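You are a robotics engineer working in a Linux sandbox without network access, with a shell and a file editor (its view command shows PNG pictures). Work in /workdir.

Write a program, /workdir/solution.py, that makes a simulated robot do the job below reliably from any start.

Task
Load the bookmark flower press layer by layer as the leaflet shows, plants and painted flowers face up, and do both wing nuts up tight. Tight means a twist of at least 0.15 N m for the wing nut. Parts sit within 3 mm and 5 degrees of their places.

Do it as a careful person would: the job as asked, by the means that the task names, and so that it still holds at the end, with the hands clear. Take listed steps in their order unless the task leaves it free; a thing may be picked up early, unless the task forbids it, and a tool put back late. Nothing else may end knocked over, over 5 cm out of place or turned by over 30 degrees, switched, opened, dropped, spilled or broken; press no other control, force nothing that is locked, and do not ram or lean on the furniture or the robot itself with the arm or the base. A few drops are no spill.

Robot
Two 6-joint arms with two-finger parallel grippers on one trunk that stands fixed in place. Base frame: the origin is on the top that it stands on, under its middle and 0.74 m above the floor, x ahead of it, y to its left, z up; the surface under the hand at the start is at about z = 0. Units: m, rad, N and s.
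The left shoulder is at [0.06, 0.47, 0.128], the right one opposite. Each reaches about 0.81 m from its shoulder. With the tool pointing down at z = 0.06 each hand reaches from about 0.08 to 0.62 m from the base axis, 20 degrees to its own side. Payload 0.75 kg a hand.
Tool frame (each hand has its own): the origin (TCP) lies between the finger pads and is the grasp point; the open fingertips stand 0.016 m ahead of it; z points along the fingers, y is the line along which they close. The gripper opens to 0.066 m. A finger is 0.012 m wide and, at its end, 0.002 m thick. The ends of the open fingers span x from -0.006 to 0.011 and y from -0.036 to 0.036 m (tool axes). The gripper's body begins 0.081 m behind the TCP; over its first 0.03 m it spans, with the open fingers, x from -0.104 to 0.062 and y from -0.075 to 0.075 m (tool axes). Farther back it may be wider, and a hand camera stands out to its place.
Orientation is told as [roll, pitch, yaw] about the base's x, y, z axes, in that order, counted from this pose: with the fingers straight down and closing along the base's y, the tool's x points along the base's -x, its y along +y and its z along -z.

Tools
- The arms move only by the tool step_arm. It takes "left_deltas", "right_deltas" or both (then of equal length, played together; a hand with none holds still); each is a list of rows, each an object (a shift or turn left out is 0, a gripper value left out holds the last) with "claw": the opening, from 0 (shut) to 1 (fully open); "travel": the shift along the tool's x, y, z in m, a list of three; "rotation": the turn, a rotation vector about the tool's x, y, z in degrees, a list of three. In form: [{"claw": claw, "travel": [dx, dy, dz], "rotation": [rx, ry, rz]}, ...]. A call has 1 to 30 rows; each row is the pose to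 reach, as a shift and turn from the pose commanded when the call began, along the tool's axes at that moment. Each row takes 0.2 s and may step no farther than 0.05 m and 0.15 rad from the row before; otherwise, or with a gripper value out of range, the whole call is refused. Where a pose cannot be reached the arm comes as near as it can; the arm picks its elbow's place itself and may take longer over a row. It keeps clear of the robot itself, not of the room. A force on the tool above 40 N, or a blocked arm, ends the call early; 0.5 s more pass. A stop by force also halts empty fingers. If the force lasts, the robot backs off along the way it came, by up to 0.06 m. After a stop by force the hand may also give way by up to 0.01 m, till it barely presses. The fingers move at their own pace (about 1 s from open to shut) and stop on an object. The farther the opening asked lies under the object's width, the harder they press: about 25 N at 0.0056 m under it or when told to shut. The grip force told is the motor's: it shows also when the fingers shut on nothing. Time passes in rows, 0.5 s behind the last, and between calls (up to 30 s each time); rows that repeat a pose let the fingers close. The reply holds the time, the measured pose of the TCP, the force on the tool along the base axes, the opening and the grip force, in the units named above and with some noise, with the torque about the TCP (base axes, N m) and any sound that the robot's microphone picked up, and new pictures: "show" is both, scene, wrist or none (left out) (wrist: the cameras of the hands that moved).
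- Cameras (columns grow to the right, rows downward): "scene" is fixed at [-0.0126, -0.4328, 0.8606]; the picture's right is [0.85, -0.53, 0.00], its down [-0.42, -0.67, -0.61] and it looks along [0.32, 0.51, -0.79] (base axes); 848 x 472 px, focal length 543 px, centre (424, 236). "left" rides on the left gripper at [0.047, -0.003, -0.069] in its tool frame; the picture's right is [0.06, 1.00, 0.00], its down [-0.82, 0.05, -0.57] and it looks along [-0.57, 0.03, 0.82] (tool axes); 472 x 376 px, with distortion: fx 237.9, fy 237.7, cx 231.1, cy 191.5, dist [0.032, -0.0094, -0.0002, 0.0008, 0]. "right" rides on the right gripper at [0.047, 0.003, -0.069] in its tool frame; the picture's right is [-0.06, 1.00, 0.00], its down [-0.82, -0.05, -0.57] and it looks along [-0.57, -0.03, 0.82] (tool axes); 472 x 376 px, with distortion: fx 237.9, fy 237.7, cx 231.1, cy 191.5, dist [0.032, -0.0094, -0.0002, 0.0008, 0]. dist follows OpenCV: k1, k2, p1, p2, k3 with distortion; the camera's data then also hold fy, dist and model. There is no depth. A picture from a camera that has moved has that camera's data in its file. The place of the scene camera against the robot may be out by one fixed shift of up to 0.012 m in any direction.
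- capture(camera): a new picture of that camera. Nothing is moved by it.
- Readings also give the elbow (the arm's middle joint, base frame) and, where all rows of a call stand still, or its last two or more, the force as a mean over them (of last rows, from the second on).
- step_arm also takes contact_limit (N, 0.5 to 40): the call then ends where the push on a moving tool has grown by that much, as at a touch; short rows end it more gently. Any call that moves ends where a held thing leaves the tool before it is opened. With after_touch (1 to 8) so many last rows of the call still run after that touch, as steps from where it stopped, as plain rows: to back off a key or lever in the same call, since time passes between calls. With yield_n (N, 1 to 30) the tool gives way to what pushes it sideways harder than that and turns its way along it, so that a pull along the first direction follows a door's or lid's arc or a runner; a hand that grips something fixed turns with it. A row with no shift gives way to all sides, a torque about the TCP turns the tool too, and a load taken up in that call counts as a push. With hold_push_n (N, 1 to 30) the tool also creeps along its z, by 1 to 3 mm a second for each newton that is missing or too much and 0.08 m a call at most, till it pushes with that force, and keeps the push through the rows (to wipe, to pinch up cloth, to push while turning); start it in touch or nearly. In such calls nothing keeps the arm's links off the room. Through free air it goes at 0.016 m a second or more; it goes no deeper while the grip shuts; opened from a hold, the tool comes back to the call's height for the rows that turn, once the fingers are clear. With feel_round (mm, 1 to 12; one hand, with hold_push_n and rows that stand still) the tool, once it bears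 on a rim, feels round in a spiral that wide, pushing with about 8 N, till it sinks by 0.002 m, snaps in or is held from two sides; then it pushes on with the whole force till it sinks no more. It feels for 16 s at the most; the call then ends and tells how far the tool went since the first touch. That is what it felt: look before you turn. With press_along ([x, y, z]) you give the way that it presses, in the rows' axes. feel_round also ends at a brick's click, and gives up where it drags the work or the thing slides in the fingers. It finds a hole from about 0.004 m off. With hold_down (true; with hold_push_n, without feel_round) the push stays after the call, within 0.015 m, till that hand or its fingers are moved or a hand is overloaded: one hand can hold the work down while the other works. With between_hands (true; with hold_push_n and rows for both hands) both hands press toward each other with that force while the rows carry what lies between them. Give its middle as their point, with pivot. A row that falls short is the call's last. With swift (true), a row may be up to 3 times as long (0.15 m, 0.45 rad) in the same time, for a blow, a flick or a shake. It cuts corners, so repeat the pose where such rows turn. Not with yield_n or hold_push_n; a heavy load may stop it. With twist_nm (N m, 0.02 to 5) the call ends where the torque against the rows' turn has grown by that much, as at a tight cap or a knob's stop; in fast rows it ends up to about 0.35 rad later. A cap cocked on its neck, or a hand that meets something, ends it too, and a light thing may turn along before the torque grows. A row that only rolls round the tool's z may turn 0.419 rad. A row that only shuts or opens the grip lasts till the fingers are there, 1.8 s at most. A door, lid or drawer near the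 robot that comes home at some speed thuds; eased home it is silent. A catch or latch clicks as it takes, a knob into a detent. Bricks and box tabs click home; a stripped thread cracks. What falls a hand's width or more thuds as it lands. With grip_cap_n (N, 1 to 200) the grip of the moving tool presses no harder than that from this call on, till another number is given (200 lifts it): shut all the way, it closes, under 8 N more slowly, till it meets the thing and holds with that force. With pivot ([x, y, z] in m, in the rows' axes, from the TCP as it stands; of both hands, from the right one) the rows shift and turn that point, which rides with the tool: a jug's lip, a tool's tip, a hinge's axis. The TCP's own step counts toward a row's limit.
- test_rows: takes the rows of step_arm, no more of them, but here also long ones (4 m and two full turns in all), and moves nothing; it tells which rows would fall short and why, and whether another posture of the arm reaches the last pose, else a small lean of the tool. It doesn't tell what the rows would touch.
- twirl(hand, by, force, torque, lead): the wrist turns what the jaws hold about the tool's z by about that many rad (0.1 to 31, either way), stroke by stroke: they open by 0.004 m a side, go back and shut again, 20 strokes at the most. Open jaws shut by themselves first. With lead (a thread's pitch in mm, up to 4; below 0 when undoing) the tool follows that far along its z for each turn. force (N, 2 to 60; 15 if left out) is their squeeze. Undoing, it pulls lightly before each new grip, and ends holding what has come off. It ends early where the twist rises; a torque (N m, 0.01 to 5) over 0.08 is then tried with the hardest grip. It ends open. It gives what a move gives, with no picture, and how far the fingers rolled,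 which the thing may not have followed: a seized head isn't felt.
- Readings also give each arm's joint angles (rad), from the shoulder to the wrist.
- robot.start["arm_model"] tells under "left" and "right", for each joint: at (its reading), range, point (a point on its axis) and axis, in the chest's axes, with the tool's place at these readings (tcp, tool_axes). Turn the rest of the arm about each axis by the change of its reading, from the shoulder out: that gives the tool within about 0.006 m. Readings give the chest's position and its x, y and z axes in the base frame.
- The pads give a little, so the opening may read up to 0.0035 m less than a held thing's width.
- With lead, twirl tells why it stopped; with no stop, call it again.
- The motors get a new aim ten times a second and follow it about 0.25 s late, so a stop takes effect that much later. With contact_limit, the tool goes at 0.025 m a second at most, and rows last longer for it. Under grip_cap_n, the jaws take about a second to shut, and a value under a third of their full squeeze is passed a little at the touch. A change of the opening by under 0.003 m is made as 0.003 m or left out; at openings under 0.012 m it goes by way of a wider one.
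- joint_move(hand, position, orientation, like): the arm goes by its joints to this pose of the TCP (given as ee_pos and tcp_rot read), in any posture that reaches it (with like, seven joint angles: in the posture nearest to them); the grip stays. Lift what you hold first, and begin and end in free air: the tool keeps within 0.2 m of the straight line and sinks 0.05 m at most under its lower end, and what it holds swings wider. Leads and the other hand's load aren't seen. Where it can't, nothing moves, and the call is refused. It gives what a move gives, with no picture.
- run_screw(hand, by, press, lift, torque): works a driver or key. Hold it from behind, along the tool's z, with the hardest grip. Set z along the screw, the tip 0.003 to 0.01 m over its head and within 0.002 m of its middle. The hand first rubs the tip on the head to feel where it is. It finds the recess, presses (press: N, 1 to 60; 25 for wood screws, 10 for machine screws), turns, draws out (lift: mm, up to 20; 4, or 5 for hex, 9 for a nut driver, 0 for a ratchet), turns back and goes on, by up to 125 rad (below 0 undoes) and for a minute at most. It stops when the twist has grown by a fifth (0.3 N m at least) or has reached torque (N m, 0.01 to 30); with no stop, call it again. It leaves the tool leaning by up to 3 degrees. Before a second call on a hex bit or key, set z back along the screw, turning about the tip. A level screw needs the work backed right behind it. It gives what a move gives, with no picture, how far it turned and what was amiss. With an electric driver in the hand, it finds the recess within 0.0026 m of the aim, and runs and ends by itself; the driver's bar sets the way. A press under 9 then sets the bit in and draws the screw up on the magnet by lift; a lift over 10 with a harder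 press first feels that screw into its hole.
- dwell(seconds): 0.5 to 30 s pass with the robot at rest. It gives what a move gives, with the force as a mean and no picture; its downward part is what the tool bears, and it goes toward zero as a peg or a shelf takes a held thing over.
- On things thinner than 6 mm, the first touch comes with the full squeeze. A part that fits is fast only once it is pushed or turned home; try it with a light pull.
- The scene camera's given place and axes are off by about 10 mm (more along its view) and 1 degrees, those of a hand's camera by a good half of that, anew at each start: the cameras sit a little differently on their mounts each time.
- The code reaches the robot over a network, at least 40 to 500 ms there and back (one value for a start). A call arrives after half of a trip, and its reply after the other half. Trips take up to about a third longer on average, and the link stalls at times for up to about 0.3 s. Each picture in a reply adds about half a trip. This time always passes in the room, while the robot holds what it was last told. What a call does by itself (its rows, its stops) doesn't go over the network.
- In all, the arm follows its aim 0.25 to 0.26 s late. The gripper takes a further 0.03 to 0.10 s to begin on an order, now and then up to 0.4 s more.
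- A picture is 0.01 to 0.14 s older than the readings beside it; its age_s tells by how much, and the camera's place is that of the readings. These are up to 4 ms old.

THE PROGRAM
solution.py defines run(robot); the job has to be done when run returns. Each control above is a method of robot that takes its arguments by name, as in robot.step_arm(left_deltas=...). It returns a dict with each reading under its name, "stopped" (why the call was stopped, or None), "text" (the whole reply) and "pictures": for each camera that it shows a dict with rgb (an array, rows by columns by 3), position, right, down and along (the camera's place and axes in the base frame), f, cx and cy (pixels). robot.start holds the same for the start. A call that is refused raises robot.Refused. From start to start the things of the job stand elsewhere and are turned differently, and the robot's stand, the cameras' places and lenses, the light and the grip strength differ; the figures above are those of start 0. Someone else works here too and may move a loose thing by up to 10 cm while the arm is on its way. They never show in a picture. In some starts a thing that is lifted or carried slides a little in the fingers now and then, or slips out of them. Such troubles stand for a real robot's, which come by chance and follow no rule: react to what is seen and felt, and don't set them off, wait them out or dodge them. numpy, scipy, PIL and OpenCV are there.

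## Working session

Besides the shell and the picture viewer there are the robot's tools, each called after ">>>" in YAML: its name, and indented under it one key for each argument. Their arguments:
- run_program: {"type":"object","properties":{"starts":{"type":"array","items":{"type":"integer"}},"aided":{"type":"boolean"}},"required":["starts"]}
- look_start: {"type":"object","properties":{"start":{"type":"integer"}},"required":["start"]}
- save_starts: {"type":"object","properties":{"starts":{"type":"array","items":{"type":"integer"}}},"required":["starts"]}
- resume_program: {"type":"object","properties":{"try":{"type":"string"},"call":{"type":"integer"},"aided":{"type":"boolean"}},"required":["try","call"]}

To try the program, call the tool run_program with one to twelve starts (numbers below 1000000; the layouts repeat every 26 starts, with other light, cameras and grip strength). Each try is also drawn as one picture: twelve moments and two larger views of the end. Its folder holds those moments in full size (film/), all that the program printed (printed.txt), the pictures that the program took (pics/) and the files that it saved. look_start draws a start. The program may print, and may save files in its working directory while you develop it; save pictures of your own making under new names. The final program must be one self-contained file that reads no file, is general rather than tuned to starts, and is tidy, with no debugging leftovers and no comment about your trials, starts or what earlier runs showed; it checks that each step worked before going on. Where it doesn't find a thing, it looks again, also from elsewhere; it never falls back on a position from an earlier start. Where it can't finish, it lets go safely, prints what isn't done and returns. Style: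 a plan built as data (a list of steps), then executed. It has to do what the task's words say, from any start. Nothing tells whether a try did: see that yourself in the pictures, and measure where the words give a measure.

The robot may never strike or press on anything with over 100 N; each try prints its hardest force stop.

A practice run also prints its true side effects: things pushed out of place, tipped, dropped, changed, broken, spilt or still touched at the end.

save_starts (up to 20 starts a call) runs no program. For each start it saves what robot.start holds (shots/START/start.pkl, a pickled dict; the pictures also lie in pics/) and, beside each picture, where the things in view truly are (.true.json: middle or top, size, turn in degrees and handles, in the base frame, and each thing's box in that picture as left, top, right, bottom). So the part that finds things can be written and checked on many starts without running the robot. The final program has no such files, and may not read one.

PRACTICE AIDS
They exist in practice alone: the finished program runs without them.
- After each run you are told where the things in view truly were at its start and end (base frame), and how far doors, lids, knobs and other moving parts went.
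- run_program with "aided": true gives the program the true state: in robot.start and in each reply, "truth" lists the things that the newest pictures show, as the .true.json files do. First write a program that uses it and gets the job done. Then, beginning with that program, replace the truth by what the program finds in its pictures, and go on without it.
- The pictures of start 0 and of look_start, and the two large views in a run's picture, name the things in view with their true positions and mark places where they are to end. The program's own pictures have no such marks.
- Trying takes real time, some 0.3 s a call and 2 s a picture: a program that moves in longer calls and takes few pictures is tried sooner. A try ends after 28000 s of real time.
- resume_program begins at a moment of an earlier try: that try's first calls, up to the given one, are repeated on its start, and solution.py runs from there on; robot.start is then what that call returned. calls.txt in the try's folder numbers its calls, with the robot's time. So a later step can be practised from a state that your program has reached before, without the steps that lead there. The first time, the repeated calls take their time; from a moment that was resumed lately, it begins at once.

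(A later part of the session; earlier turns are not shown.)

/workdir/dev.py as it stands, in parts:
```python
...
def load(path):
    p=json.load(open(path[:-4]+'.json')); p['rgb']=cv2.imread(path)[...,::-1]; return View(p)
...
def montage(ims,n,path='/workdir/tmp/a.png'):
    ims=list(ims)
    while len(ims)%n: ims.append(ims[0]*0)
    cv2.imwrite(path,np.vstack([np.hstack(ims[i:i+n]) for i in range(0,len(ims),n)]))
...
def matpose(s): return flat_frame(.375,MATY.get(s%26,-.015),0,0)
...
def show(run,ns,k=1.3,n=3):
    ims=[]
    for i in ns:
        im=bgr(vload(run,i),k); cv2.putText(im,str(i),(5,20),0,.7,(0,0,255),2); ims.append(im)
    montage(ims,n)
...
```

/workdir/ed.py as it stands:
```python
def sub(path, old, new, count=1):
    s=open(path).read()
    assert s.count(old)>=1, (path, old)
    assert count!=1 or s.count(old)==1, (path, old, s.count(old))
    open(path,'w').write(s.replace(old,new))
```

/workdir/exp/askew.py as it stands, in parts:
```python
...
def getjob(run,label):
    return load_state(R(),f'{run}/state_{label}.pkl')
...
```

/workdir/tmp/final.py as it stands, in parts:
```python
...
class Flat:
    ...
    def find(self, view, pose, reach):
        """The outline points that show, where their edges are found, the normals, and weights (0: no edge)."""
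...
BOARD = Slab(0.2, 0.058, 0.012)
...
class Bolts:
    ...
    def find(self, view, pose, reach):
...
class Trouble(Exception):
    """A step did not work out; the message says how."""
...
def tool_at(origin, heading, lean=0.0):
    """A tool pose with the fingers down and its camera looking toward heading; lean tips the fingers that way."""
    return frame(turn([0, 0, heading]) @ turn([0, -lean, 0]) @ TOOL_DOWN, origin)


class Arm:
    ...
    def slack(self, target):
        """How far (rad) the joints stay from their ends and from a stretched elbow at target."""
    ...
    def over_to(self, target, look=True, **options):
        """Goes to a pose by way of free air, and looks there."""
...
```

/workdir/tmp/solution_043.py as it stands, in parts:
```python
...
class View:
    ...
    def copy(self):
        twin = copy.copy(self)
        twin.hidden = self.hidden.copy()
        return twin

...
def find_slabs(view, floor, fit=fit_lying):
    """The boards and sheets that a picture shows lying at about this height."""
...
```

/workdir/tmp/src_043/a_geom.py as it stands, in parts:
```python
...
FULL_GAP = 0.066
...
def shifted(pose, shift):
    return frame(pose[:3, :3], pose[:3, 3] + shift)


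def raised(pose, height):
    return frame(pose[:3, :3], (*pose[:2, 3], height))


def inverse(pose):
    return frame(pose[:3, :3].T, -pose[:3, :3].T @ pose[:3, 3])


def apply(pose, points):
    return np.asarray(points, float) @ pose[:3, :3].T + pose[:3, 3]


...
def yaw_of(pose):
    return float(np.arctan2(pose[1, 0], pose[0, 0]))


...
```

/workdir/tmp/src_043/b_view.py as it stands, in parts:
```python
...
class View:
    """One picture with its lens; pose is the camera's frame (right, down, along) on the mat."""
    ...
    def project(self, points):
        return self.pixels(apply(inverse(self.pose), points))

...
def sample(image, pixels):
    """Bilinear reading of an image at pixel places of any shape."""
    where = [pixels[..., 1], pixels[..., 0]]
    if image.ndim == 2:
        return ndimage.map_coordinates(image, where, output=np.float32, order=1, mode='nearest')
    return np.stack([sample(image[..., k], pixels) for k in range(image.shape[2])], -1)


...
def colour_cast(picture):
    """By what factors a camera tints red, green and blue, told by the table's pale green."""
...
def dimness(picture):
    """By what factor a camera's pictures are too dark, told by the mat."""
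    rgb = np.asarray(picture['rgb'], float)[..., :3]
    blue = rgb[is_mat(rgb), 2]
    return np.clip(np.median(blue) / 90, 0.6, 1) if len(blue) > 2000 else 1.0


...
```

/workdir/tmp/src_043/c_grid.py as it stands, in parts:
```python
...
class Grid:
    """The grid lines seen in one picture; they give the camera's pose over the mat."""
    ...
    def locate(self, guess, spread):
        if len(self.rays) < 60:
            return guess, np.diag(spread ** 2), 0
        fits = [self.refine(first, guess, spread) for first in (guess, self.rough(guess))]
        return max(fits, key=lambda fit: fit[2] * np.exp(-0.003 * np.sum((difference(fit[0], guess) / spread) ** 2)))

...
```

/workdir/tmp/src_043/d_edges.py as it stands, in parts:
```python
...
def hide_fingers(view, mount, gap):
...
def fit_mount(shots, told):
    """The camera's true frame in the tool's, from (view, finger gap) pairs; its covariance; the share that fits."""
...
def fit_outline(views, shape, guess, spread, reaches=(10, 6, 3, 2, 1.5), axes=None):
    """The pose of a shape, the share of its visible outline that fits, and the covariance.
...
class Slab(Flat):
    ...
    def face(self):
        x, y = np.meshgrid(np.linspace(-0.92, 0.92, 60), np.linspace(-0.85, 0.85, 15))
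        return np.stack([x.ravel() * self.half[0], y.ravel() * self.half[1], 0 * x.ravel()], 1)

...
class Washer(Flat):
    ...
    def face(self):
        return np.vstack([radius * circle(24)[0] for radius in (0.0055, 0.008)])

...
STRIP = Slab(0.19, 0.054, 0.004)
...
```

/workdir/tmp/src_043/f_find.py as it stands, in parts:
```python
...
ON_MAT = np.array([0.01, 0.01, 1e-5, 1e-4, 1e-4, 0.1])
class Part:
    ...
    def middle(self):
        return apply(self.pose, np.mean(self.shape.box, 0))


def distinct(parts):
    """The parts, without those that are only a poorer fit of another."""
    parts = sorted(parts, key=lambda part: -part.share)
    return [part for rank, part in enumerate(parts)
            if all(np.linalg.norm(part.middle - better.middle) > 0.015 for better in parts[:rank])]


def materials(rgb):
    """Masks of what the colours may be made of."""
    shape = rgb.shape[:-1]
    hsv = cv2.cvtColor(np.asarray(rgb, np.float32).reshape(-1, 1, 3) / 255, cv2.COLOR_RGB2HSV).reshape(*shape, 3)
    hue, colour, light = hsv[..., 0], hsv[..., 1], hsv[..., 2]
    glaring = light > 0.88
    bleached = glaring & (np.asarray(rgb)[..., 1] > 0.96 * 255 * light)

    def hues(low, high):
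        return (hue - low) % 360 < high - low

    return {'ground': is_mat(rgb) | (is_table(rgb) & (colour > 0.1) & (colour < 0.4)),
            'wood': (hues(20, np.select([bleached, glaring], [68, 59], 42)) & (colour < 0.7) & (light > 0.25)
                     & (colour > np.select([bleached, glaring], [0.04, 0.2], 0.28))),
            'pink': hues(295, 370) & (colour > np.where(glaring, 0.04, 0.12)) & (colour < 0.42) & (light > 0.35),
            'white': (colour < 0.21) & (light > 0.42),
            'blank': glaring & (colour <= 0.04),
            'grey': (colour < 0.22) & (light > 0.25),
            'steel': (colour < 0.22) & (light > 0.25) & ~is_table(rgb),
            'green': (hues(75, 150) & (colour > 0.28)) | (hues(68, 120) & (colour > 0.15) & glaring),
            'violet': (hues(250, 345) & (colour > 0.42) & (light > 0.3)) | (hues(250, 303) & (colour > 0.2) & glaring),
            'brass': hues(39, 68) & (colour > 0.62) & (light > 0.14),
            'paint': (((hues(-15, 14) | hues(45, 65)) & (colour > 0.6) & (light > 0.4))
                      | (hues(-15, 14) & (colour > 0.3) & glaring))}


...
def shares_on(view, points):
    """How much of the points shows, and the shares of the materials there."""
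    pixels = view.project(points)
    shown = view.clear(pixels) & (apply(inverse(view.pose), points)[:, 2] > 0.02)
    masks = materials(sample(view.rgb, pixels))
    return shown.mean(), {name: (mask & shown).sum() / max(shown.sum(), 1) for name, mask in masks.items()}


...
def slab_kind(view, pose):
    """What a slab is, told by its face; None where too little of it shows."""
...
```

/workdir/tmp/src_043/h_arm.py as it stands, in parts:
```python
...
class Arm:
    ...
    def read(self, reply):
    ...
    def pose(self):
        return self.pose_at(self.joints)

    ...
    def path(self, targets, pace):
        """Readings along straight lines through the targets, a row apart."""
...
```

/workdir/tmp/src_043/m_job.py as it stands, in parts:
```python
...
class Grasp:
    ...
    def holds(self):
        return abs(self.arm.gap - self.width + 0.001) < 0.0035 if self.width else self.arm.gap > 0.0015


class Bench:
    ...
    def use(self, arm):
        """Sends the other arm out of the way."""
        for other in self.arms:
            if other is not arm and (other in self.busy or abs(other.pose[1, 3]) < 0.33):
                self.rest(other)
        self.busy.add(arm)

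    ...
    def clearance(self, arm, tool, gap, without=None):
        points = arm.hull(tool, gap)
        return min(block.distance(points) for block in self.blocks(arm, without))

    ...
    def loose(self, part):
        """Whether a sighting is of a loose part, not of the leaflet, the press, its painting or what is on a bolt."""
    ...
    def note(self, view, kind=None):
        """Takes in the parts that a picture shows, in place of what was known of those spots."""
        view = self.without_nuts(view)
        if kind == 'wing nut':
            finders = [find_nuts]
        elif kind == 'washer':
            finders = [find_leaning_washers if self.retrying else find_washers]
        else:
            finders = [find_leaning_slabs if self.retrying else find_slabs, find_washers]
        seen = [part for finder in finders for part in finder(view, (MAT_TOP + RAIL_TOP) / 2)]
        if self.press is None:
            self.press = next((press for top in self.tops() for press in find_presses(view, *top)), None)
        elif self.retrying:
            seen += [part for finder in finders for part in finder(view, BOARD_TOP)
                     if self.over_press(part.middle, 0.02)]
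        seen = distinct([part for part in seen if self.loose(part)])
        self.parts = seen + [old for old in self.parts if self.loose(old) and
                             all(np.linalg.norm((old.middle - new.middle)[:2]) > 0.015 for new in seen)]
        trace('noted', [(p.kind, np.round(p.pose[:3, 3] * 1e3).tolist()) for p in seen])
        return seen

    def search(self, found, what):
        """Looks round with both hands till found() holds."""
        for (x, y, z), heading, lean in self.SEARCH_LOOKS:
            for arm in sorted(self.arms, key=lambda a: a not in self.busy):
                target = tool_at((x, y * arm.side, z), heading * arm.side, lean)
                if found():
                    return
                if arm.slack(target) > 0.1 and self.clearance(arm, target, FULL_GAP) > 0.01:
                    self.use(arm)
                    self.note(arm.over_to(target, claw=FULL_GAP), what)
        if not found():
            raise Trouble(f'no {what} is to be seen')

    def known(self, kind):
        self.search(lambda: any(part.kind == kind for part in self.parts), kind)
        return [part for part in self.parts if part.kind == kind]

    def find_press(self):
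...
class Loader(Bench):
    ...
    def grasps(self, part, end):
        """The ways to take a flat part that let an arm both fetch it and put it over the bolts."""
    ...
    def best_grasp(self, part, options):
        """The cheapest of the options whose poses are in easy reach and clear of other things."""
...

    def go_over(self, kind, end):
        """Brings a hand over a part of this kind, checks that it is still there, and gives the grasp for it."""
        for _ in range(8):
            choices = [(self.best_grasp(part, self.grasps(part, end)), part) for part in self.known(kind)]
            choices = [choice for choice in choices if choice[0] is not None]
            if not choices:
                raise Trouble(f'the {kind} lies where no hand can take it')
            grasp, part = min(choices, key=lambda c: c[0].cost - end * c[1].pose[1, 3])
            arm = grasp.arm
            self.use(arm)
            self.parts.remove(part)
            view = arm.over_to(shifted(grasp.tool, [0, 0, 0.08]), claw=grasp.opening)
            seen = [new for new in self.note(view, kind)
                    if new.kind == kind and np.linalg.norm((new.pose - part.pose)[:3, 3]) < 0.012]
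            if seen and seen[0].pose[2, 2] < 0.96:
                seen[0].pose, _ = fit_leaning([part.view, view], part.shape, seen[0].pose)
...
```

```bash
cd /workdir; cat > exp/askew2.py <<'E'
from exp.askew import *
def pic(path):
    p=json.load(open(path[:-4]+'.json')); p['rgb']=cv2.imread(path)[...,::-1]; return p
run='runs/043_start221/pics/'
job=getjob('runs/040_start209',6)
tints={h:colour_cast(pic(run+f))*dimness(pic(run+f)) for h,f in (('left','005_left.png'),('right','007_right.png'))}
print(tints)
def posed(name):
    h=name[4:-4]; arm=job.rig.arms[h]
    v=View(pic(run+name),tints[h])
    mount,_,share=fit_mount([(v,FULL_GAP)],arm.mount)
    hide_fingers(v,mount,FULL_GAP)
    g=inverse(matpose(221))@v.told
    best=None
    for dx in (0,.012,-.012):
      for dy in (0,.012,-.012):
        p,_,c=Grid(v).locate(shifted(g,[dx,dy,0]),np.array([.02]*3+[.06]*3))
        if best is None or c>best[1]: best=(p,c)
    v.pose=best[0]; print(name,'mount %.2f'%share,best[1],v.pose[:3,3])
    return v
ims=[]
for name in ['173_left.png','174_left.png','196_left.png','202_right.png','206_right.png','209_right.png','217_right.png','221_right.png','225_right.png']:
    v=posed(name)
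    job.retrying=int(name[:3])>200
    if job.retrying: job.parts=[]
    seen=job.note(v,'top board')
    im=bgr(v)
    for p in seen:
        print('   ',p.kind,p.pose[:3,3],'yaw %.1f'%np.degrees(yaw_of(p.pose)),'tilt %.1f'%np.degrees(np.arccos(min(1,p.pose[2,2]))),'%.2f'%p.share, p.kind=='top board' and job.best_grasp(p,job.grasps(p,0)) is not None)
        hx,hy=p.shape.half[:2]
        cv2.polylines(im,[np.round(v.project(apply(p.pose,[[hx,hy,0],[hx,-hy,0],[-hx,-hy,0],[-hx,hy,0]]))).astype(np.int32)],True,(0,0,255),1)
    ims.append(im)
montage(ims,3)
E
PYTHONPATH=.:$PYTHONPATH python exp/askew2.py
```

```text
{'left': array([1.0486, 1.    , 0.9519]), 'right': array([1.0334, 1.    , 0.9624])}
173_left.png mount 0.99 2273 [-0.0166  0.1065  0.1723]
174_left.png mount 1.00 1349 [0.0928 0.3599 0.1761]
    blotter [0.09   0.2552 0.021 ] yaw 90.0 tilt 0.0 1.00 False
    top board [ 0.0891 -0.0197  0.02  ] yaw 97.7 tilt 0.0 0.66 True
196_left.png mount 0.99 2258 [-0.0167  0.1047  0.1712]
202_right.png mount 0.99 2119 [-0.0145 -0.0818  0.212 ]
    top board [ 0.092 -0.041  0.02 ] yaw 97.7 tilt 0.0 1.00 False
    top board [ 0.0863 -0.0517  0.0328] yaw 98.1 tilt 5.7 1.00 False
    washer [-0.1148 -0.0252  0.019 ] yaw -0.0 tilt 0.0 0.95 False
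206_right.png mount 1.00 2111 [-0.0125 -0.0835  0.2103]
    top board [ 0.0919 -0.041   0.02  ] yaw 97.7 tilt 0.0 1.00 False
    top board [ 0.0863 -0.052   0.0328] yaw 98.1 tilt 5.8 1.00 False
    washer [-0.1149 -0.0251  0.019 ] yaw -0.0 tilt 0.0 0.98 False
209_right.png mount 0.99 2094 [-0.0124 -0.0835  0.2113]
    top board [ 0.0919 -0.041   0.02  ] yaw 97.7 tilt 0.0 1.00 True
    washer [-0.1148 -0.0251  0.019 ] yaw -0.0 tilt 0.0 0.98 False
217_right.png mount 0.88 2127 [-0.01   -0.0833  0.2121]
    top board [ 0.0919 -0.041   0.02  ] yaw 97.7 tilt 0.0 1.00 False
    washer [-0.1149 -0.0252  0.019 ] yaw -0.0 tilt 0.0 1.00 False
    top board [ 0.0869 -0.0513  0.0322] yaw 98.1 tilt 5.6 0.94 False
221_right.png mount 0.99 2109 [-0.012  -0.0812  0.2091]
    top board [ 0.0919 -0.041   0.02  ] yaw 97.7 tilt 0.0 1.00 False
    top board [ 0.0864 -0.0514  0.0327] yaw 97.9 tilt 5.8 1.00 False
    washer [-0.1149 -0.0252  0.019 ] yaw -0.0 tilt 0.0 0.98 False
225_right.png mount 0.97 2124 [-0.0127 -0.0813  0.2103]
    top board [ 0.092 -0.041  0.02 ] yaw 97.7 tilt 0.0 1.00 True
    washer [-0.1149 -0.0251  0.019 ] yaw -0.0 tilt 0.0 0.98 False
```

View /workdir/tmp/a.png

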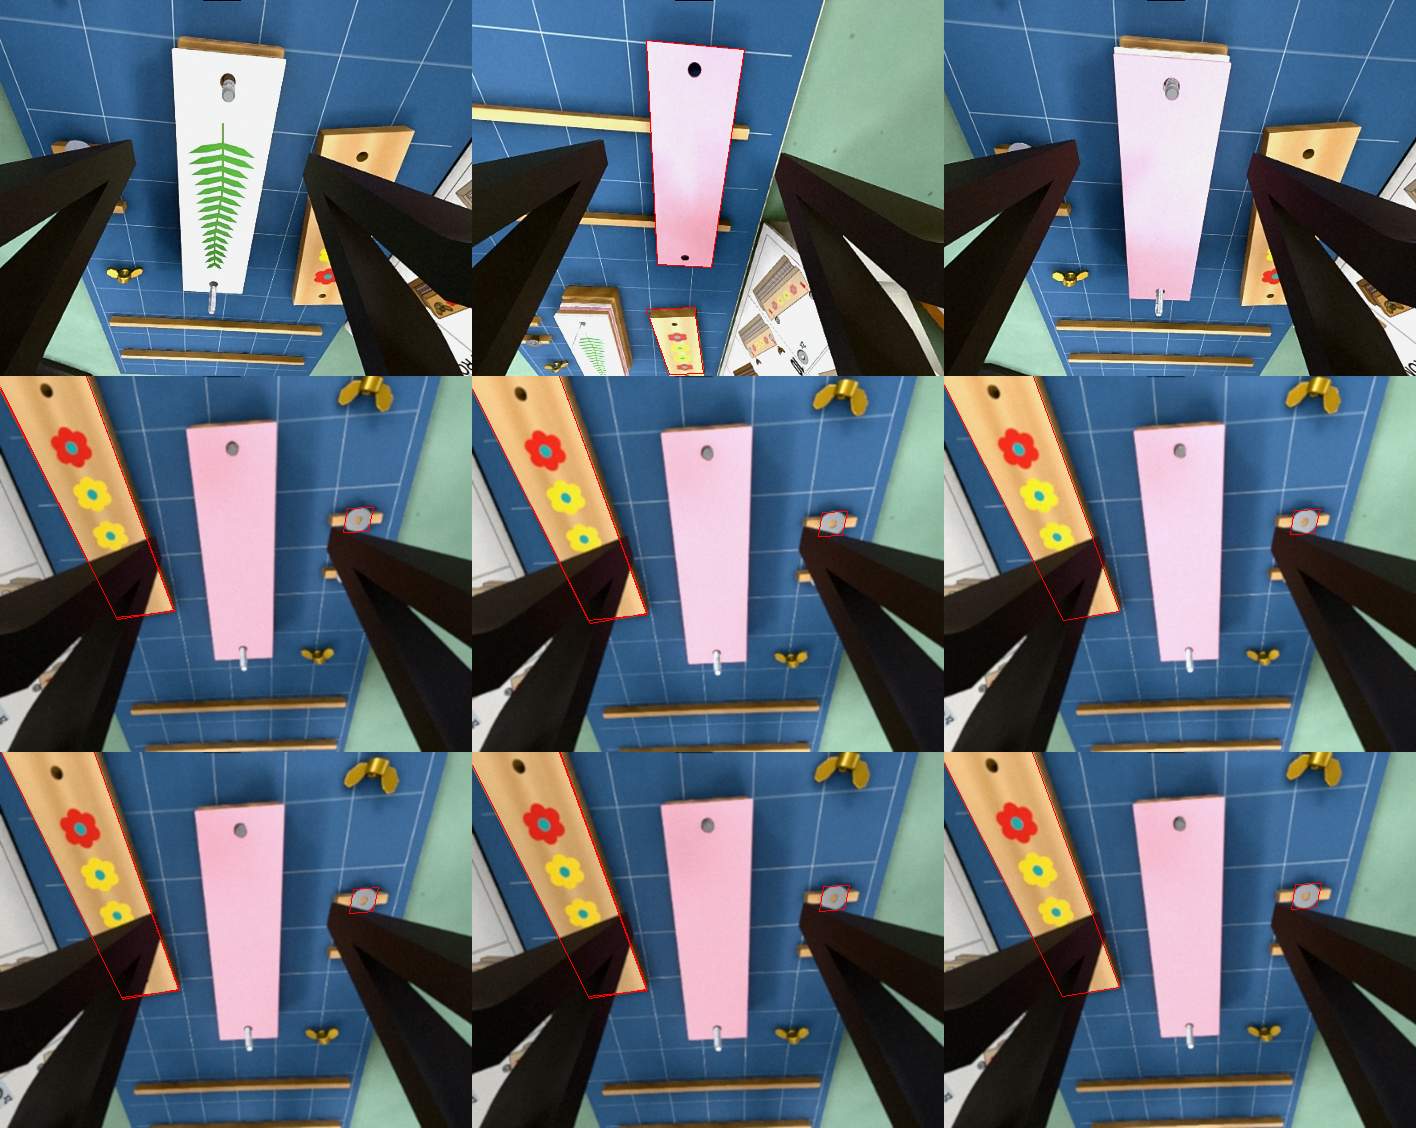

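```bash
cd /workdir; cat ed.py; cat src/n_nuts.py; grep -n "known(\|distinct(" src/*.py
```

```text
def sub(path, old, new, count=1):
    s=open(path).read()
    assert s.count(old)>=1, (path, old)
    assert count!=1 or s.count(old)==1, (path, old, s.count(old))
    open(path,'w').write(s.replace(old,new))


# ---------------------------------------------------------------- standing the wing nuts up

class NutHandler(Loader):
    """Fetches a wing nut; one that lies on its side is first stood up, so that it can be taken from above."""

    WIDTH, OPENING = 0.0327, 0.045
    LEANS = np.radians([-38, -30, -15, 0, 15, 30, 38, 46])
    HEADINGS = np.radians(np.arange(0, 360, 30))
    LOOK_LEANS = {-0.3: 0.0, 0.25: 0.0, 0.0: 0.1, 0.5: 0.1}
    SPOTS = [(x, side * y) for side in (-1, 1) for x, y in
             ((-0.11, 0.08), (-0.11, 0.125), (-0.135, 0.1), (-0.08, 0.135), (-0.13, 0.065), (0.06, 0.11), (0.07, 0.05))]
    OVERHANG = 0.64

    def close_looks(self, middle):
        """The easiest arm and two poses for it, from which its camera sees a place closely and from two sides."""
        choices = [(np.inf, None, [])]
        for arm in self.arms:
            looks = []
            for heading, (lean, cost) in itertools.product(self.HEADINGS, self.LOOK_LEANS.items()):
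                tool = flat_frame(*middle, heading) @ tool_at((0.015, 0, 0.05), 0.0, lean)
                cost += self.strain(arm, tool, self.OPENING) + self.misgivings(tool)
                looks.append((cost + 0.05 * abs(wrap(heading + arm.side)) + 0.15 * (arm not in self.busy), tool))
            for (cost, first), (more, second) in itertools.combinations(looks, 2):
                if angle_between(*((tool @ arm.mount)[:3, 3] - middle for tool in (first, second))) > 0.3:
                    turning = np.linalg.norm(difference(first, second)[3:])
                    choices.append((cost + more + 0.4 * turning, arm, [first, second]))
        return min(choices, key=lambda choice: choice[0])[1:]

    def measure_nut(self, near):
        """Looks closely and from two sides at the nut that lies handiest for a place, and gives it."""
        for _ in range(12):
            part = min(self.known('wing nut'),
                       key=lambda nut: np.linalg.norm(nut.middle[:2] - near) - 0.2 * (nut.pose[2, 2] > 0.9))
            self.parts.remove(part)
            arm, looks = self.close_looks(part.middle)
            if arm is None:
                continue
            self.use(arm)
            self.missed += looks
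            views = [arm.over_to(look, claw=self.OPENING) for look in looks]
            sightings = [new for view in views for new in self.note(view, 'wing nut')
                         if np.linalg.norm((new.middle - part.middle)[:2]) < 0.025]
            pose, share = fit_nut(views, [guess for s in sightings for guess in [s.pose] + s.guesses[:4]])
            self.parts = [other for other in self.parts if other not in sightings]
            if share > 0.6 and all(is_brass(view, pose) for view in views):
                trace('nut', pose[:3, 3] * 1e3, 'axis', pose[:3, 2], 'wings', pose[:3, 0], '%.2f' % share)
                del self.missed[-2:]
                nut = sightings[-1]
                nut.pose, nut.views = pose, views
                self.parts.append(nut)
                return nut
            if self.over_press(part.middle, 0.0):
                self.mirages.append(part.middle)
        raise Trouble('the wing nut is not to be made out')

    def tip_grasp(self, arm, pose, flip, lean):
        """The grasp across the ends of both wings, with the fingers clear of the floor."""
        slope = np.arcsin(flip * pose[2, 0])
        askew = np.clip(slope, -0.25, 0.25) * (abs(pose[2, 2]) < 0.9)
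        over = flat_frame(*apply(pose, [0, 0, NUT.GRIP_HEIGHT]), yaw_of(pose) - flip * np.pi / 2)
        over = over @ frame(turn([slope - askew, 0, 0])) @ frame(None, (0, 0, -self.WIDTH / 2 * abs(np.sin(askew))))
        if pose[2, 2] > 0.9 and lean == 0:
            deep, shallow = np.array([0, 0, TIP - 0.007]), np.array([0, 0, TIP - 0.004])
        else:
            deep, shallow = np.array([0.003, 0, TIP - 0.006]), np.array([0.003 + 0.005 * np.sign(lean), 0, TIP])
        fingers = np.vstack([finger_points(gap, [0, 0.004, 0.008, 0.012]) for gap in (self.WIDTH, self.OPENING)])
        for point in np.linspace(deep, shallow, 13):
            tool = over @ tool_at((0, 0, 0), 0.0, lean) @ frame(None, -point)
            room = self.headroom(apply(tool, fingers))
            if room > 0.0004:
                break
        cost = 150 * max(0.0, point[2] - TIP + 0.002) if room > -0.0005 and abs(slope) < 0.5 else np.inf
        return Grasp(arm, tool, pose, self.WIDTH, self.OPENING, cost)

    def pinch(self, arm, pose, heading, aside):
        """A grasp from straight above that takes a nut anyhow, as deep down by its hub as the floor allows."""
        hub = apply(pose, [0, 0, 0.004])
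        tool = tool_at(hub, heading) @ frame(None, (aside - 0.003, 0, -TIP))
        across = apply(inverse(tool) @ pose, NUT.points)[:, 1]
        width = np.ptp(across)
        tool = tool @ frame(None, (0, across.min() + width / 2, 0))
        fingers = np.vstack([finger_points(gap, [0, 0.004]) for gap in np.linspace(0.01, width + 0.012, 5)])
        lift = 0.0008 - self.headroom(apply(tool, fingers))
        cost = 300 * max(0.0, lift + 0.004) + 60 * abs(aside) + 0.5 * abs(tool[:3, 1] @ pose[:3, 0])
        return Grasp(arm, shifted(tool, [0, 0, lift]), pose, None, width + 0.012, cost)

    @staticmethod
    def snags(grasp):
        """Whether a closing fingertip may run against the mat's edge."""
        wide = apply(grasp.tool, finger_points(grasp.opening + 0.002, [0]))
        shut = apply(grasp.tool, finger_points(grasp.width or 0.01, [0]))
        return bool((~on_mat(wide) & on_mat(shut) & (shut[:, 2] < MAT_TOP + 0.002)).any())

    def possible(self, nut, grasps):
        """Those of the grasps of a nut that can be made, the easiest first."""
        views = [view.copy() for view in nut.views]
        for view in views:
            NUT.hide(view, nut.pose, 2)
        kept = []
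        for grasp in sorted(grasps, key=lambda grasp: grasp.cost)[:60]:
            arm, fingers = grasp.arm, apply(grasp.tool, finger_points(grasp.opening + 0.002, [0, 0.004, 0.008]))
            if grasp.cost < np.inf:
                grasp.cost += self.strain(arm, grasp.tool, grasp.opening, nut) + 0.1 * (arm not in self.busy)
                if not self.over_press(nut.middle, 0.0):
                    grasp.cost += 6 * sum(cluttered(view, fingers) for view in views)
                grasp.cost += self.misgivings(grasp.tool) + 2 * self.snags(grasp)
                kept += [grasp] * int(grasp.cost < np.inf)
        return sorted(kept, key=lambda grasp: grasp.cost)

    @staticmethod
    def standing_lean(held):
        """The lean of the tool at which the nut in its fingers is upright."""
        return float(np.arctan2(-held[0, 2], -held[2, 2]))

    def set_down_pose(self, held, spot, tool):
        """The tool, moved till the held nut, or else the fingers, are just over a spot of the mat."""
        lowest = apply(tool, np.vstack([apply(held, NUT.points), finger_points(self.WIDTH + 0.003, [0])]))[:, 2].min()
        middle = apply(tool @ held, NUT.MIDDLE)
        return shifted(tool, [spot[0] - middle[0], spot[1] - middle[1], MAT_TOP + 0.0003 - lowest])

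    def standing_up_cost(self, arm, lying, nut):
        """What it costs an arm to take a nut that lies at this pose in such a way that it can be stood up."""
        ways = [self.tip_grasp(arm, lying, flip, lean) for flip in (1, -1) for lean in self.LEANS[[0, -1]]]
        return min((self.strain(arm, way.tool, self.OPENING, nut) + self.snags(way)
                    for way in ways if abs(self.standing_lean(way.held)) < 1.0), default=np.inf)

    def set_downs(self, grasp, nut, end, tilt):
        """Where a nut can be put down at this tilt (None: anyhow) and be taken on from, the easiest place first."""
        arm = grasp.arm
        wanted = 0.0 if tilt is None else wrap(self.standing_lean(grasp.held) + tilt)
        lean = float(np.clip(wanted, self.LEANS[0], self.LEANS[-1]))
        if abs(wanted - lean) > self.OVERHANG:
            return []
        others, places = self.blocks(arm, nut), []
        leaning = tool_at((0, 0, 0), 0.0, lean)
        if tilt:
            wings = (leaning @ grasp.held)[:3, 0]
            slope = np.arcsin(wings[2] * np.sign(wings[1]))
            leaning = frame(turn([np.copysign(NUT.RESTING_SLOPE, slope) - slope, 0, 0])) @ leaning
        for spot, heading in itertools.product(self.spots, self.HEADINGS):
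            if min(block.distance(np.array([[*spot, 0.015]])) for block in others) < 0.03:
                continue
            tool = self.set_down_pose(grasp.held, spot, flat_frame(0, 0, 0, heading) @ leaning)
            cost = 0.6 * (spot[0] > 0) + self.strain(arm, tool, self.OPENING, nut)
            if cost == np.inf:
                continue
            if tilt == 0:
                cost += min(self.strain(self.own_arm(end), tool_at((*spot, 0.028), heading + yaw), self.OPENING, nut)
                            for yaw in (0, np.pi))
            else:
                lying = tool @ frame(turn([0, lean - wanted, 0])) @ grasp.held
                lying[:3, 3] += [*spot, MAT_TOP + 0.007] - apply(lying, NUT.MIDDLE)
                cost += min(self.standing_up_cost(arm, lying, nut), 1.5 if tilt is None else np.inf)
                cost += 0.25 * (spot[0] < 0.035 - MAT_HALF[0])
            if cost < np.inf:
                places.append((cost + 0.1 * abs(wrap(yaw_of(tool) - yaw_of(grasp.tool))), spot, tool))
        return sorted(places, key=lambda place: place[0])

    def plan_shift(self, nut, grasps, end):
        """The grasp and the tilt for putting a nut down: upright, else on its side in a handier way, else anyhow."""
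        options = []
        for grasp, tilt in itertools.product(grasps, (0, np.pi / 2, -np.pi / 2)):
            wanted = wrap(self.standing_lean(grasp.held) + tilt)
            beyond = abs(wanted - np.clip(wanted, self.LEANS[0], self.LEANS[-1]))
            if beyond < self.OVERHANG:
                options.append((grasp.cost + 0.8 * beyond + 0.2 * abs(wanted) + 0.9 * (tilt != 0), grasp, tilt))
        ways = itertools.product(self.arms, np.radians(np.arange(0, 360, 15)), (0, -0.003, 0.003))
        pinches = self.possible(nut, [self.pinch(arm, nut.pose, heading, aside) for arm, heading, aside in ways])
        options += [(grasp.cost + 1.6, grasp, None) for grasp in pinches]
        for _, grasp, tilt in sorted(options, key=lambda option: option[0])[:12]:
            if self.set_downs(grasp, nut, end, tilt):
                trace('plan', '%.2f' % _, tilt, 'pinch %.2f' % pinches[0].cost if pinches else None)
                return grasp, tilt
        raise Trouble('a wing nut lies where no hand can take it')

    def take_nut(self, nut, grasp, force):
        """Picks the nut up; tells whether it was still where it had been measured."""
        arm = grasp.arm
        self.use(arm)
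        self.parts.remove(nut)
        view = arm.over_to(shifted(grasp.tool, [0, 0, 0.03]), claw=grasp.opening)
        if fit_outline([view], NUT, nut.pose, 0.3 * NUT_SPREAD, (4, 3, 2, 2))[1] < 0.5:
            self.note(view, 'wing nut')
            return False
        pose, _, _ = fit_outline([view], NUT, nut.pose, np.array([0.002] * 2 + [0.0005] + [0.02] * 3), (4, 3, 2, 2))
        trace('take nut', arm.hand, 'lean %.0f' % np.degrees(np.arcsin(grasp.tool[2, 0])), 'moved', difference(pose, nut.pose) * 1e3, 'grip', apply(grasp.held, [0, 0, NUT.GRIP_HEIGHT]) * 1e3, grasp.cost)
        grasp.tool = pose @ inverse(grasp.held)
        self.close_on(grasp, force)
        self.carried = grasp
        self.see_held(grasp, NUT, arm.go_and_look(shifted(arm.pose, [0, 0, 0.025]), pace=0.008))
        return True

    def put_nut_down(self, grasp, end, tilt):
        """Puts a held nut down on a free spot of the mat, and gives that spot."""
        arm = grasp.arm
        for _ in range(5):
            places = self.set_downs(grasp, None, end, tilt) or self.set_downs(grasp, None, end, None)
            if not places:
                break
            _, spot, tool = places[0]
            trace('set down', spot, 'axis', (tool @ grasp.held)[:3, 2], 'wings', (tool @ grasp.held)[:3, 0], tilt, _)
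            view = arm.over_to(shifted(tool, [0, 0, 0.03]))
            self.see_held(grasp, NUT, view)
            NUT.hide(view, view.tool @ grasp.held, 3 if grasp.width else 30)
            around = np.vstack([radius * circle(24)[0] for radius in (0.008, 0.016, 0.024)]) + [*spot, MAT_TOP]
            if cluttered(view, around) > 0.08:
                self.spots.remove(spot)
                continue
            tool = self.set_down_pose(grasp.held, spot, tool)
            tool[2, 3] += 0.0 if grasp.width else 0.002
            arm.go(shifted(tool, [0, 0, 0.001]), pace=0.005)
            arm.settle(tool, [apply(grasp.held, NUT.MIDDLE)], (0.003, 0.0005, 0.05), tries=6)
            self.carried = None
            arm.grip(self.WIDTH + 0.006)
            arm.grip(self.OPENING)
            self.note(arm.go_and_look(shifted(arm.pose, [0, 0, 0.04]), pace=0.008), 'wing nut')
            return spot
        raise Trouble('there is no free spot for the wing nut')

    def fetch_nut(self, end):
        """Ends with a nut held upright, from above, by the arm on that side."""
        self.spots, near = list(self.SPOTS), self.bolt(end)[:2]
        for _ in range(10):
            nut = self.measure_nut(near)
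            if nut.pose[2, 2] > 0.995 and min(np.linalg.norm((nut.middle - self.bolt(e))[:2]) for e in (-1, 1)) < 0.003:
                raise Trouble('the wing nut stands on a bolt already')
            ways = itertools.product(self.arms, (1, -1), self.LEANS)
            grasps = self.possible(nut, [self.tip_grasp(arm, nut.pose, flip, lean) for arm, flip, lean in ways])
            ready = [grasp for grasp in grasps
                     if grasp.arm.side == end and grasp.tool[2, 2] < -0.98 and grasp.cost < 1.0]
            if ready and nut.pose[2, 2] > 0.98:
                if self.take_nut(nut, ready[0], 25):
                    return ready[0]
                continue
            grasp, tilt = self.plan_shift(nut, grasps, end)
            if self.take_nut(nut, grasp, 10):
                self.missed.append(grasp.tool)
                near = self.put_nut_down(grasp, end, tilt)
        raise Trouble('the wing nut does not come to stand upright')
src/f_find.py:23:def distinct(parts):
src/f_find.py:209:    return distinct(parts)
src/f_find.py:213:    return distinct(find_slabs(view, floor, fit_leaning) + find_slabs(view, floor + 0.02, fit_leaning))
src/f_find.py:291:    return distinct(parts)
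src/m_job.py:179:        seen = distinct([part for part in seen if self.loose(part)])
src/m_job.py:198:    def known(self, kind):
src/m_job.py:323:            choices = [(self.best_grasp(part, self.grasps(part, end)), part) for part in self.known(kind)]
src/n_nuts.py:34:            part = min(self.known('wing nut'),
```

```bash
cd /workdir; cat > exp/askew3.py <<'E'
exec(open('exp/askew2.py').read().split('ims=[]')[0])
v=posed('196_left.png')
pose=raised(job.press,job.stack_top)
pose,share,_=fit_outline([v],STRIP,pose,ON_MAT)
print(pose[:3,3],share,slab_kind(v,pose),shares_on(v,apply(pose,STRIP.face())))
c=sample(v.rgb,v.project(apply(pose,STRIP.face())))
hsv=cv2.cvtColor(c.reshape(-1,1,3)/255,cv2.COLOR_RGB2HSV).reshape(-1,3)
print(np.percentile(hsv,[0,5,25,50,75,95,100],axis=0))
E
PYTHONPATH=.:$PYTHONPATH python exp/askew3.py
```

```text
{'left': array([1.0486, 1.    , 0.9519]), 'right': array([1.0334, 1.    , 0.9624])}
196_left.png mount 0.99 2258 [-0.0167  0.1047  0.1712]
[-0.0157 -0.0003  0.046 ] 0.89375 None (np.float64(1.0), {'ground': np.float64(0.0), 'wood': np.float64(0.0), 'pink': np.float64(0.7355555555555555), 'white': np.float64(0.9044444444444445), 'blank': np.float64(0.16444444444444445), 'grey': np.float64(0.9522222222222222), 'steel': np.float64(0.9522222222222222), 'green': np.float64(0.0), 'violet': np.float64(0.0), 'brass': np.float64(0.0), 'paint': np.float64(0.0)})
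[[206.4478   0.0098   0.3576]
 [291.1361   0.0279   0.9441]
 [297.3087   0.0502   0.9526]
 [300.0002   0.0756   0.9537]
 [328.0968   0.1758   0.9537]
 [336.1432   0.2195   0.9537]
 [344.7773   0.4137   0.9537]]
```

```bash
cd /workdir; python - <<'E'
from ed import sub
sub('src/f_find.py','''        return apply(self.pose, np.mean(self.shape.box, 0))


def distinct(parts):
    """The parts, without those that are only a poorer fit of another."""
    parts = sorted(parts, key=lambda part: -part.share)
    return [part for rank, part in enumerate(parts)
            if all(np.linalg.norm(part.middle - better.middle) > 0.015 for better in parts[:rank])]
''','''        return apply(self.pose, np.mean(self.shape.box, 0))

    def coincides(self, other):
        """Whether two sightings lie too near each other to be of two parts."""
        way = other.middle - self.middle
        if self.kind == other.kind and self.shape in (STRIP, BOARD):
            return bool((np.abs(way @ self.pose[:3, :2]) < [0.06, 0.025]).all())
        return np.linalg.norm(way[:2]) < 0.015


def distinct(parts):
    """The parts, without those that are only a poorer fit of another; of fits that are alike, a level one wins."""
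    parts = sorted(parts, key=lambda part: -part.share - 0.03 * (part.pose[2, 2] > 0.9999))
    return [part for rank, part in enumerate(parts) if not any(map(part.coincides, parts[:rank]))]
''')
sub('src/f_find.py',"""            'pink': hues(295, 370) & (colour > np.where(glaring, 0.04, 0.12)) & (colour < 0.42) & (light > 0.35),
""","""            'pink': (((hues(295, 370) & (colour > 0.12)) | (hues(280, 370) & (colour > 0.04) & glaring))
                     & (colour < 0.42) & (light > 0.35)),
""")
sub('src/m_job.py','''        self.parts = seen + [old for old in self.parts if self.loose(old) and
                             all(np.linalg.norm((old.middle - new.middle)[:2]) > 0.015 for new in seen)]
''','''        self.parts = seen + [old for old in self.parts if self.loose(old) and not any(map(old.coincides, seen))]
''')
sub('src/m_job.py','''    def search(self, found, what):
        """Looks round with both hands till found() holds."""
        for (x, y, z), heading, lean in self.SEARCH_LOOKS:
            for arm in sorted(self.arms, key=lambda a: a not in self.busy):
                target = tool_at((x, y * arm.side, z), heading * arm.side, lean)
                if found():
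                    return
                if arm.slack(target) > 0.1 and self.clearance(arm, target, FULL_GAP) > 0.01:
                    self.use(arm)
                    self.note(arm.over_to(target, claw=FULL_GAP), what)
        if not found():
            raise Trouble(f'no {what} is to be seen')

    def known(self, kind):
        self.search(lambda: any(part.kind == kind for part in self.parts), kind)
        return [part for part in self.parts if part.kind == kind]
''','''    def search(self, find, what):
        """Looks round with both hands till find() gives something, and hands that on."""
        found = find()
        for (x, y, z), heading, lean in self.SEARCH_LOOKS:
            for arm in sorted(self.arms, key=lambda a: a not in self.busy):
                target = tool_at((x, y * arm.side, z), heading * arm.side, lean)
                if not found and arm.slack(target) > 0.1 and self.clearance(arm, target, FULL_GAP) > 0.01:
                    self.use(arm)
                    self.note(arm.over_to(target, claw=FULL_GAP), what)
                    found = find()
        if not found:
            raise Trouble(f'no {what} is to be seen where a hand can get at it')
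        return found

    def known(self, kind):
        return [part for part in self.parts if part.kind == kind]
''')
sub('src/m_job.py','''    def go_over(self, kind, end):
        """Brings a hand over a part of this kind, checks that it is still there, and gives the grasp for it."""
        for _ in range(8):
            choices = [(self.best_grasp(part, self.grasps(part, end)), part) for part in self.known(kind)]
            choices = [choice for choice in choices if choice[0] is not None]
            if not choices:
                raise Trouble(f'the {kind} lies where no hand can take it')
''','''    def takeable(self, kind, end):
        """For each known part of this kind that a hand can take: the best grasp, and the part."""
        choices = [(self.best_grasp(part, self.grasps(part, end)), part) for part in self.known(kind)]
        return [choice for choice in choices if choice[0] is not None]

    def go_over(self, kind, end):
        """Brings a hand over a part of this kind, checks that it is still there, and gives the grasp for it."""
        for _ in range(8):
            choices = self.search(lambda: self.takeable(kind, end), kind)
''')
sub('src/n_nuts.py',"part = min(self.known('wing nut'),","part = min(self.search(lambda: self.known('wing nut'), 'wing nut'),")
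E
PYTHONPATH=.:$PYTHONPATH python exp/askew2.py; PYTHONPATH=.:$PYTHONPATH python exp/askew3.py | sed -n 3p | cut -c1-200; python final.py tmp/cand.py
```

```text
{'left': array([1.0486, 1.    , 0.9519]), 'right': array([1.0334, 1.    , 0.9624])}
173_left.png mount 0.99 2273 [-0.0166  0.1065  0.1723]
174_left.png mount 1.00 1349 [0.0928 0.3599 0.1761]
    blotter [0.09   0.2552 0.021 ] yaw 90.0 tilt 0.0 1.00 False
    top board [ 0.0891 -0.0197  0.02  ] yaw 97.7 tilt 0.0 0.66 True
196_left.png mount 0.99 2258 [-0.0167  0.1047  0.1712]
202_right.png mount 0.99 2119 [-0.0145 -0.0818  0.212 ]
    top board [ 0.092 -0.041  0.02 ] yaw 97.7 tilt 0.0 1.00 True
    washer [-0.1148 -0.0252  0.019 ] yaw -0.0 tilt 0.0 0.95 False
206_right.png mount 1.00 2111 [-0.0125 -0.0835  0.2103]
    top board [ 0.0919 -0.041   0.02  ] yaw 97.7 tilt 0.0 1.00 True
    washer [-0.1149 -0.0251  0.019 ] yaw -0.0 tilt 0.0 0.98 False
209_right.png mount 0.99 2094 [-0.0124 -0.0835  0.2113]
    top board [ 0.0919 -0.041   0.02  ] yaw 97.7 tilt 0.0 1.00 True
    washer [-0.1148 -0.0251  0.019 ] yaw -0.0 tilt 0.0 0.98 False
217_right.png mount 0.88 2127 [-0.01   -0.0833  0.2121]
    top board [ 0.0919 -0.041   0.02  ] yaw 97.7 tilt 0.0 1.00 True
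    washer [-0.1149 -0.0252  0.019 ] yaw -0.0 tilt 0.0 1.00 False
221_right.png mount 0.99 2109 [-0.012  -0.0812  0.2091]
    top board [ 0.0919 -0.041   0.02  ] yaw 97.7 tilt 0.0 1.00 True
    washer [-0.1149 -0.0252  0.019 ] yaw -0.0 tilt 0.0 0.98 False
225_right.png mount 0.97 2124 [-0.0127 -0.0813  0.2103]
    top board [ 0.092 -0.041  0.02 ] yaw 97.7 tilt 0.0 1.00 True
    washer [-0.1149 -0.0251  0.019 ] yaw -0.0 tilt 0.0 0.98 False
[-0.0157 -0.0003  0.046 ] 0.89375 blotter (np.float64(1.0), {'ground': np.float64(0.0), 'wood': np.float64(0.0), 'pink': np.float64(0.8277777777777777), 'white': np.float64(0.9044444444444445), 'blank
never used lay
never used fasten
undefined set() 2642 lines
```

```bash
cd /workdir; cat > exp/regress.py <<'E'
import glob,pickle,random,importlib.util,numpy as np,multiprocessing as mp,cv2
cv2.setNumThreads(1)
def mod(p,n):
    s=importlib.util.spec_from_file_location(n,p); m=importlib.util.module_from_spec(s); s.loader.exec_module(m); return m
A,B=mod('tmp/solution_043.py','a'),mod('tmp/cand.py','b')
def vl(M,f):
    s=pickle.load(open(f,'rb')); v=M.View.__new__(M.View); v.__dict__.update(s)
    v.rgb=v.rgb.astype(np.float32); v.hidden=np.unpackbits(v.hidden)[:v.height*v.width].reshape(v.height,v.width).copy(); return v
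def one(f):
    return f,[sorted((p.kind,*np.round(p.pose[:3,3]*1e3).astype(int).tolist()) for p in M.find_slabs(vl(M,f),0.0135)) for M in (A,B)]
fs=[f for f in sorted(glob.glob('runs/0[34]*/views/*.pkl')) if int(f[-7:-4])<60]
random.seed(1); fs=random.sample(fs,400)
n=0
with mp.Pool(4) as pool:
    for f,(a,b) in pool.imap(one,fs):
        n+=len(a)
        if a!=b: print(f,'lost',[x for x in a if x not in b],'new',[x for x in b if x not in a],'kept',[x for x in a if x in b])
print(n,'sightings')
E
nproc; time OMP_NUM_THREADS=1 OPENBLAS_NUM_THREADS=1 timeout 550 python exp/regress.py
```

```text
2
runs/036_start174/views/028.pkl lost [] new [('blotter', -15, 3, 31)] kept [('card', 90, -255, 21), ('top board', 95, 0, 20)]
330 sightings
real	3m59.393s
user	7m43.050s
sys	0m6.747s
```

```bash
cd /workdir; python - <<'E'
from dev import *
show('runs/036_start174',[28],1.6,1)
E
grep -n "v28 \|=== STEP" runs/036_start174/trace.txt | head -8 | cut -c1-150
```

```text
5:c6 t12 === STEP ('lay', 'card', 0)
35:c33 t67 === STEP ('lay', 'pansy sheet', 0)
63:c62 t121 === STEP ('lay', 'blotter', 0)
91:c87 t164 === STEP ('lay', 'card', 0)
92:c88 t168 v28 look right n 1317 surprise [ 0.2  0.4 -0.1 -0.8  2.7 -0.4] odd 4 tool [  91.1 -315.2  110.8]
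118:c109 t205 === STEP ('lay', 'fern sheet', 0)
145:c137 t255 === STEP ('lay', 'blotter', 0)
172:c169 t308 === STEP ('lay', 'top board', 0)
```

View /workdir/tmp/a.png

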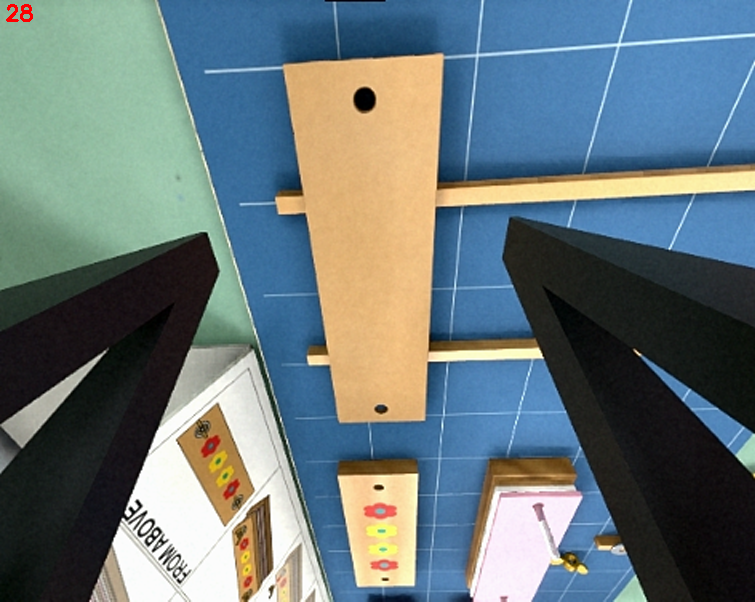

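```bash
cd /workdir; python final.py; cp solution.py tmp/solution_044.py; cp -r src tmp/src_044
```

```text
never used lay
never used fasten
undefined set() 2642 lines
```

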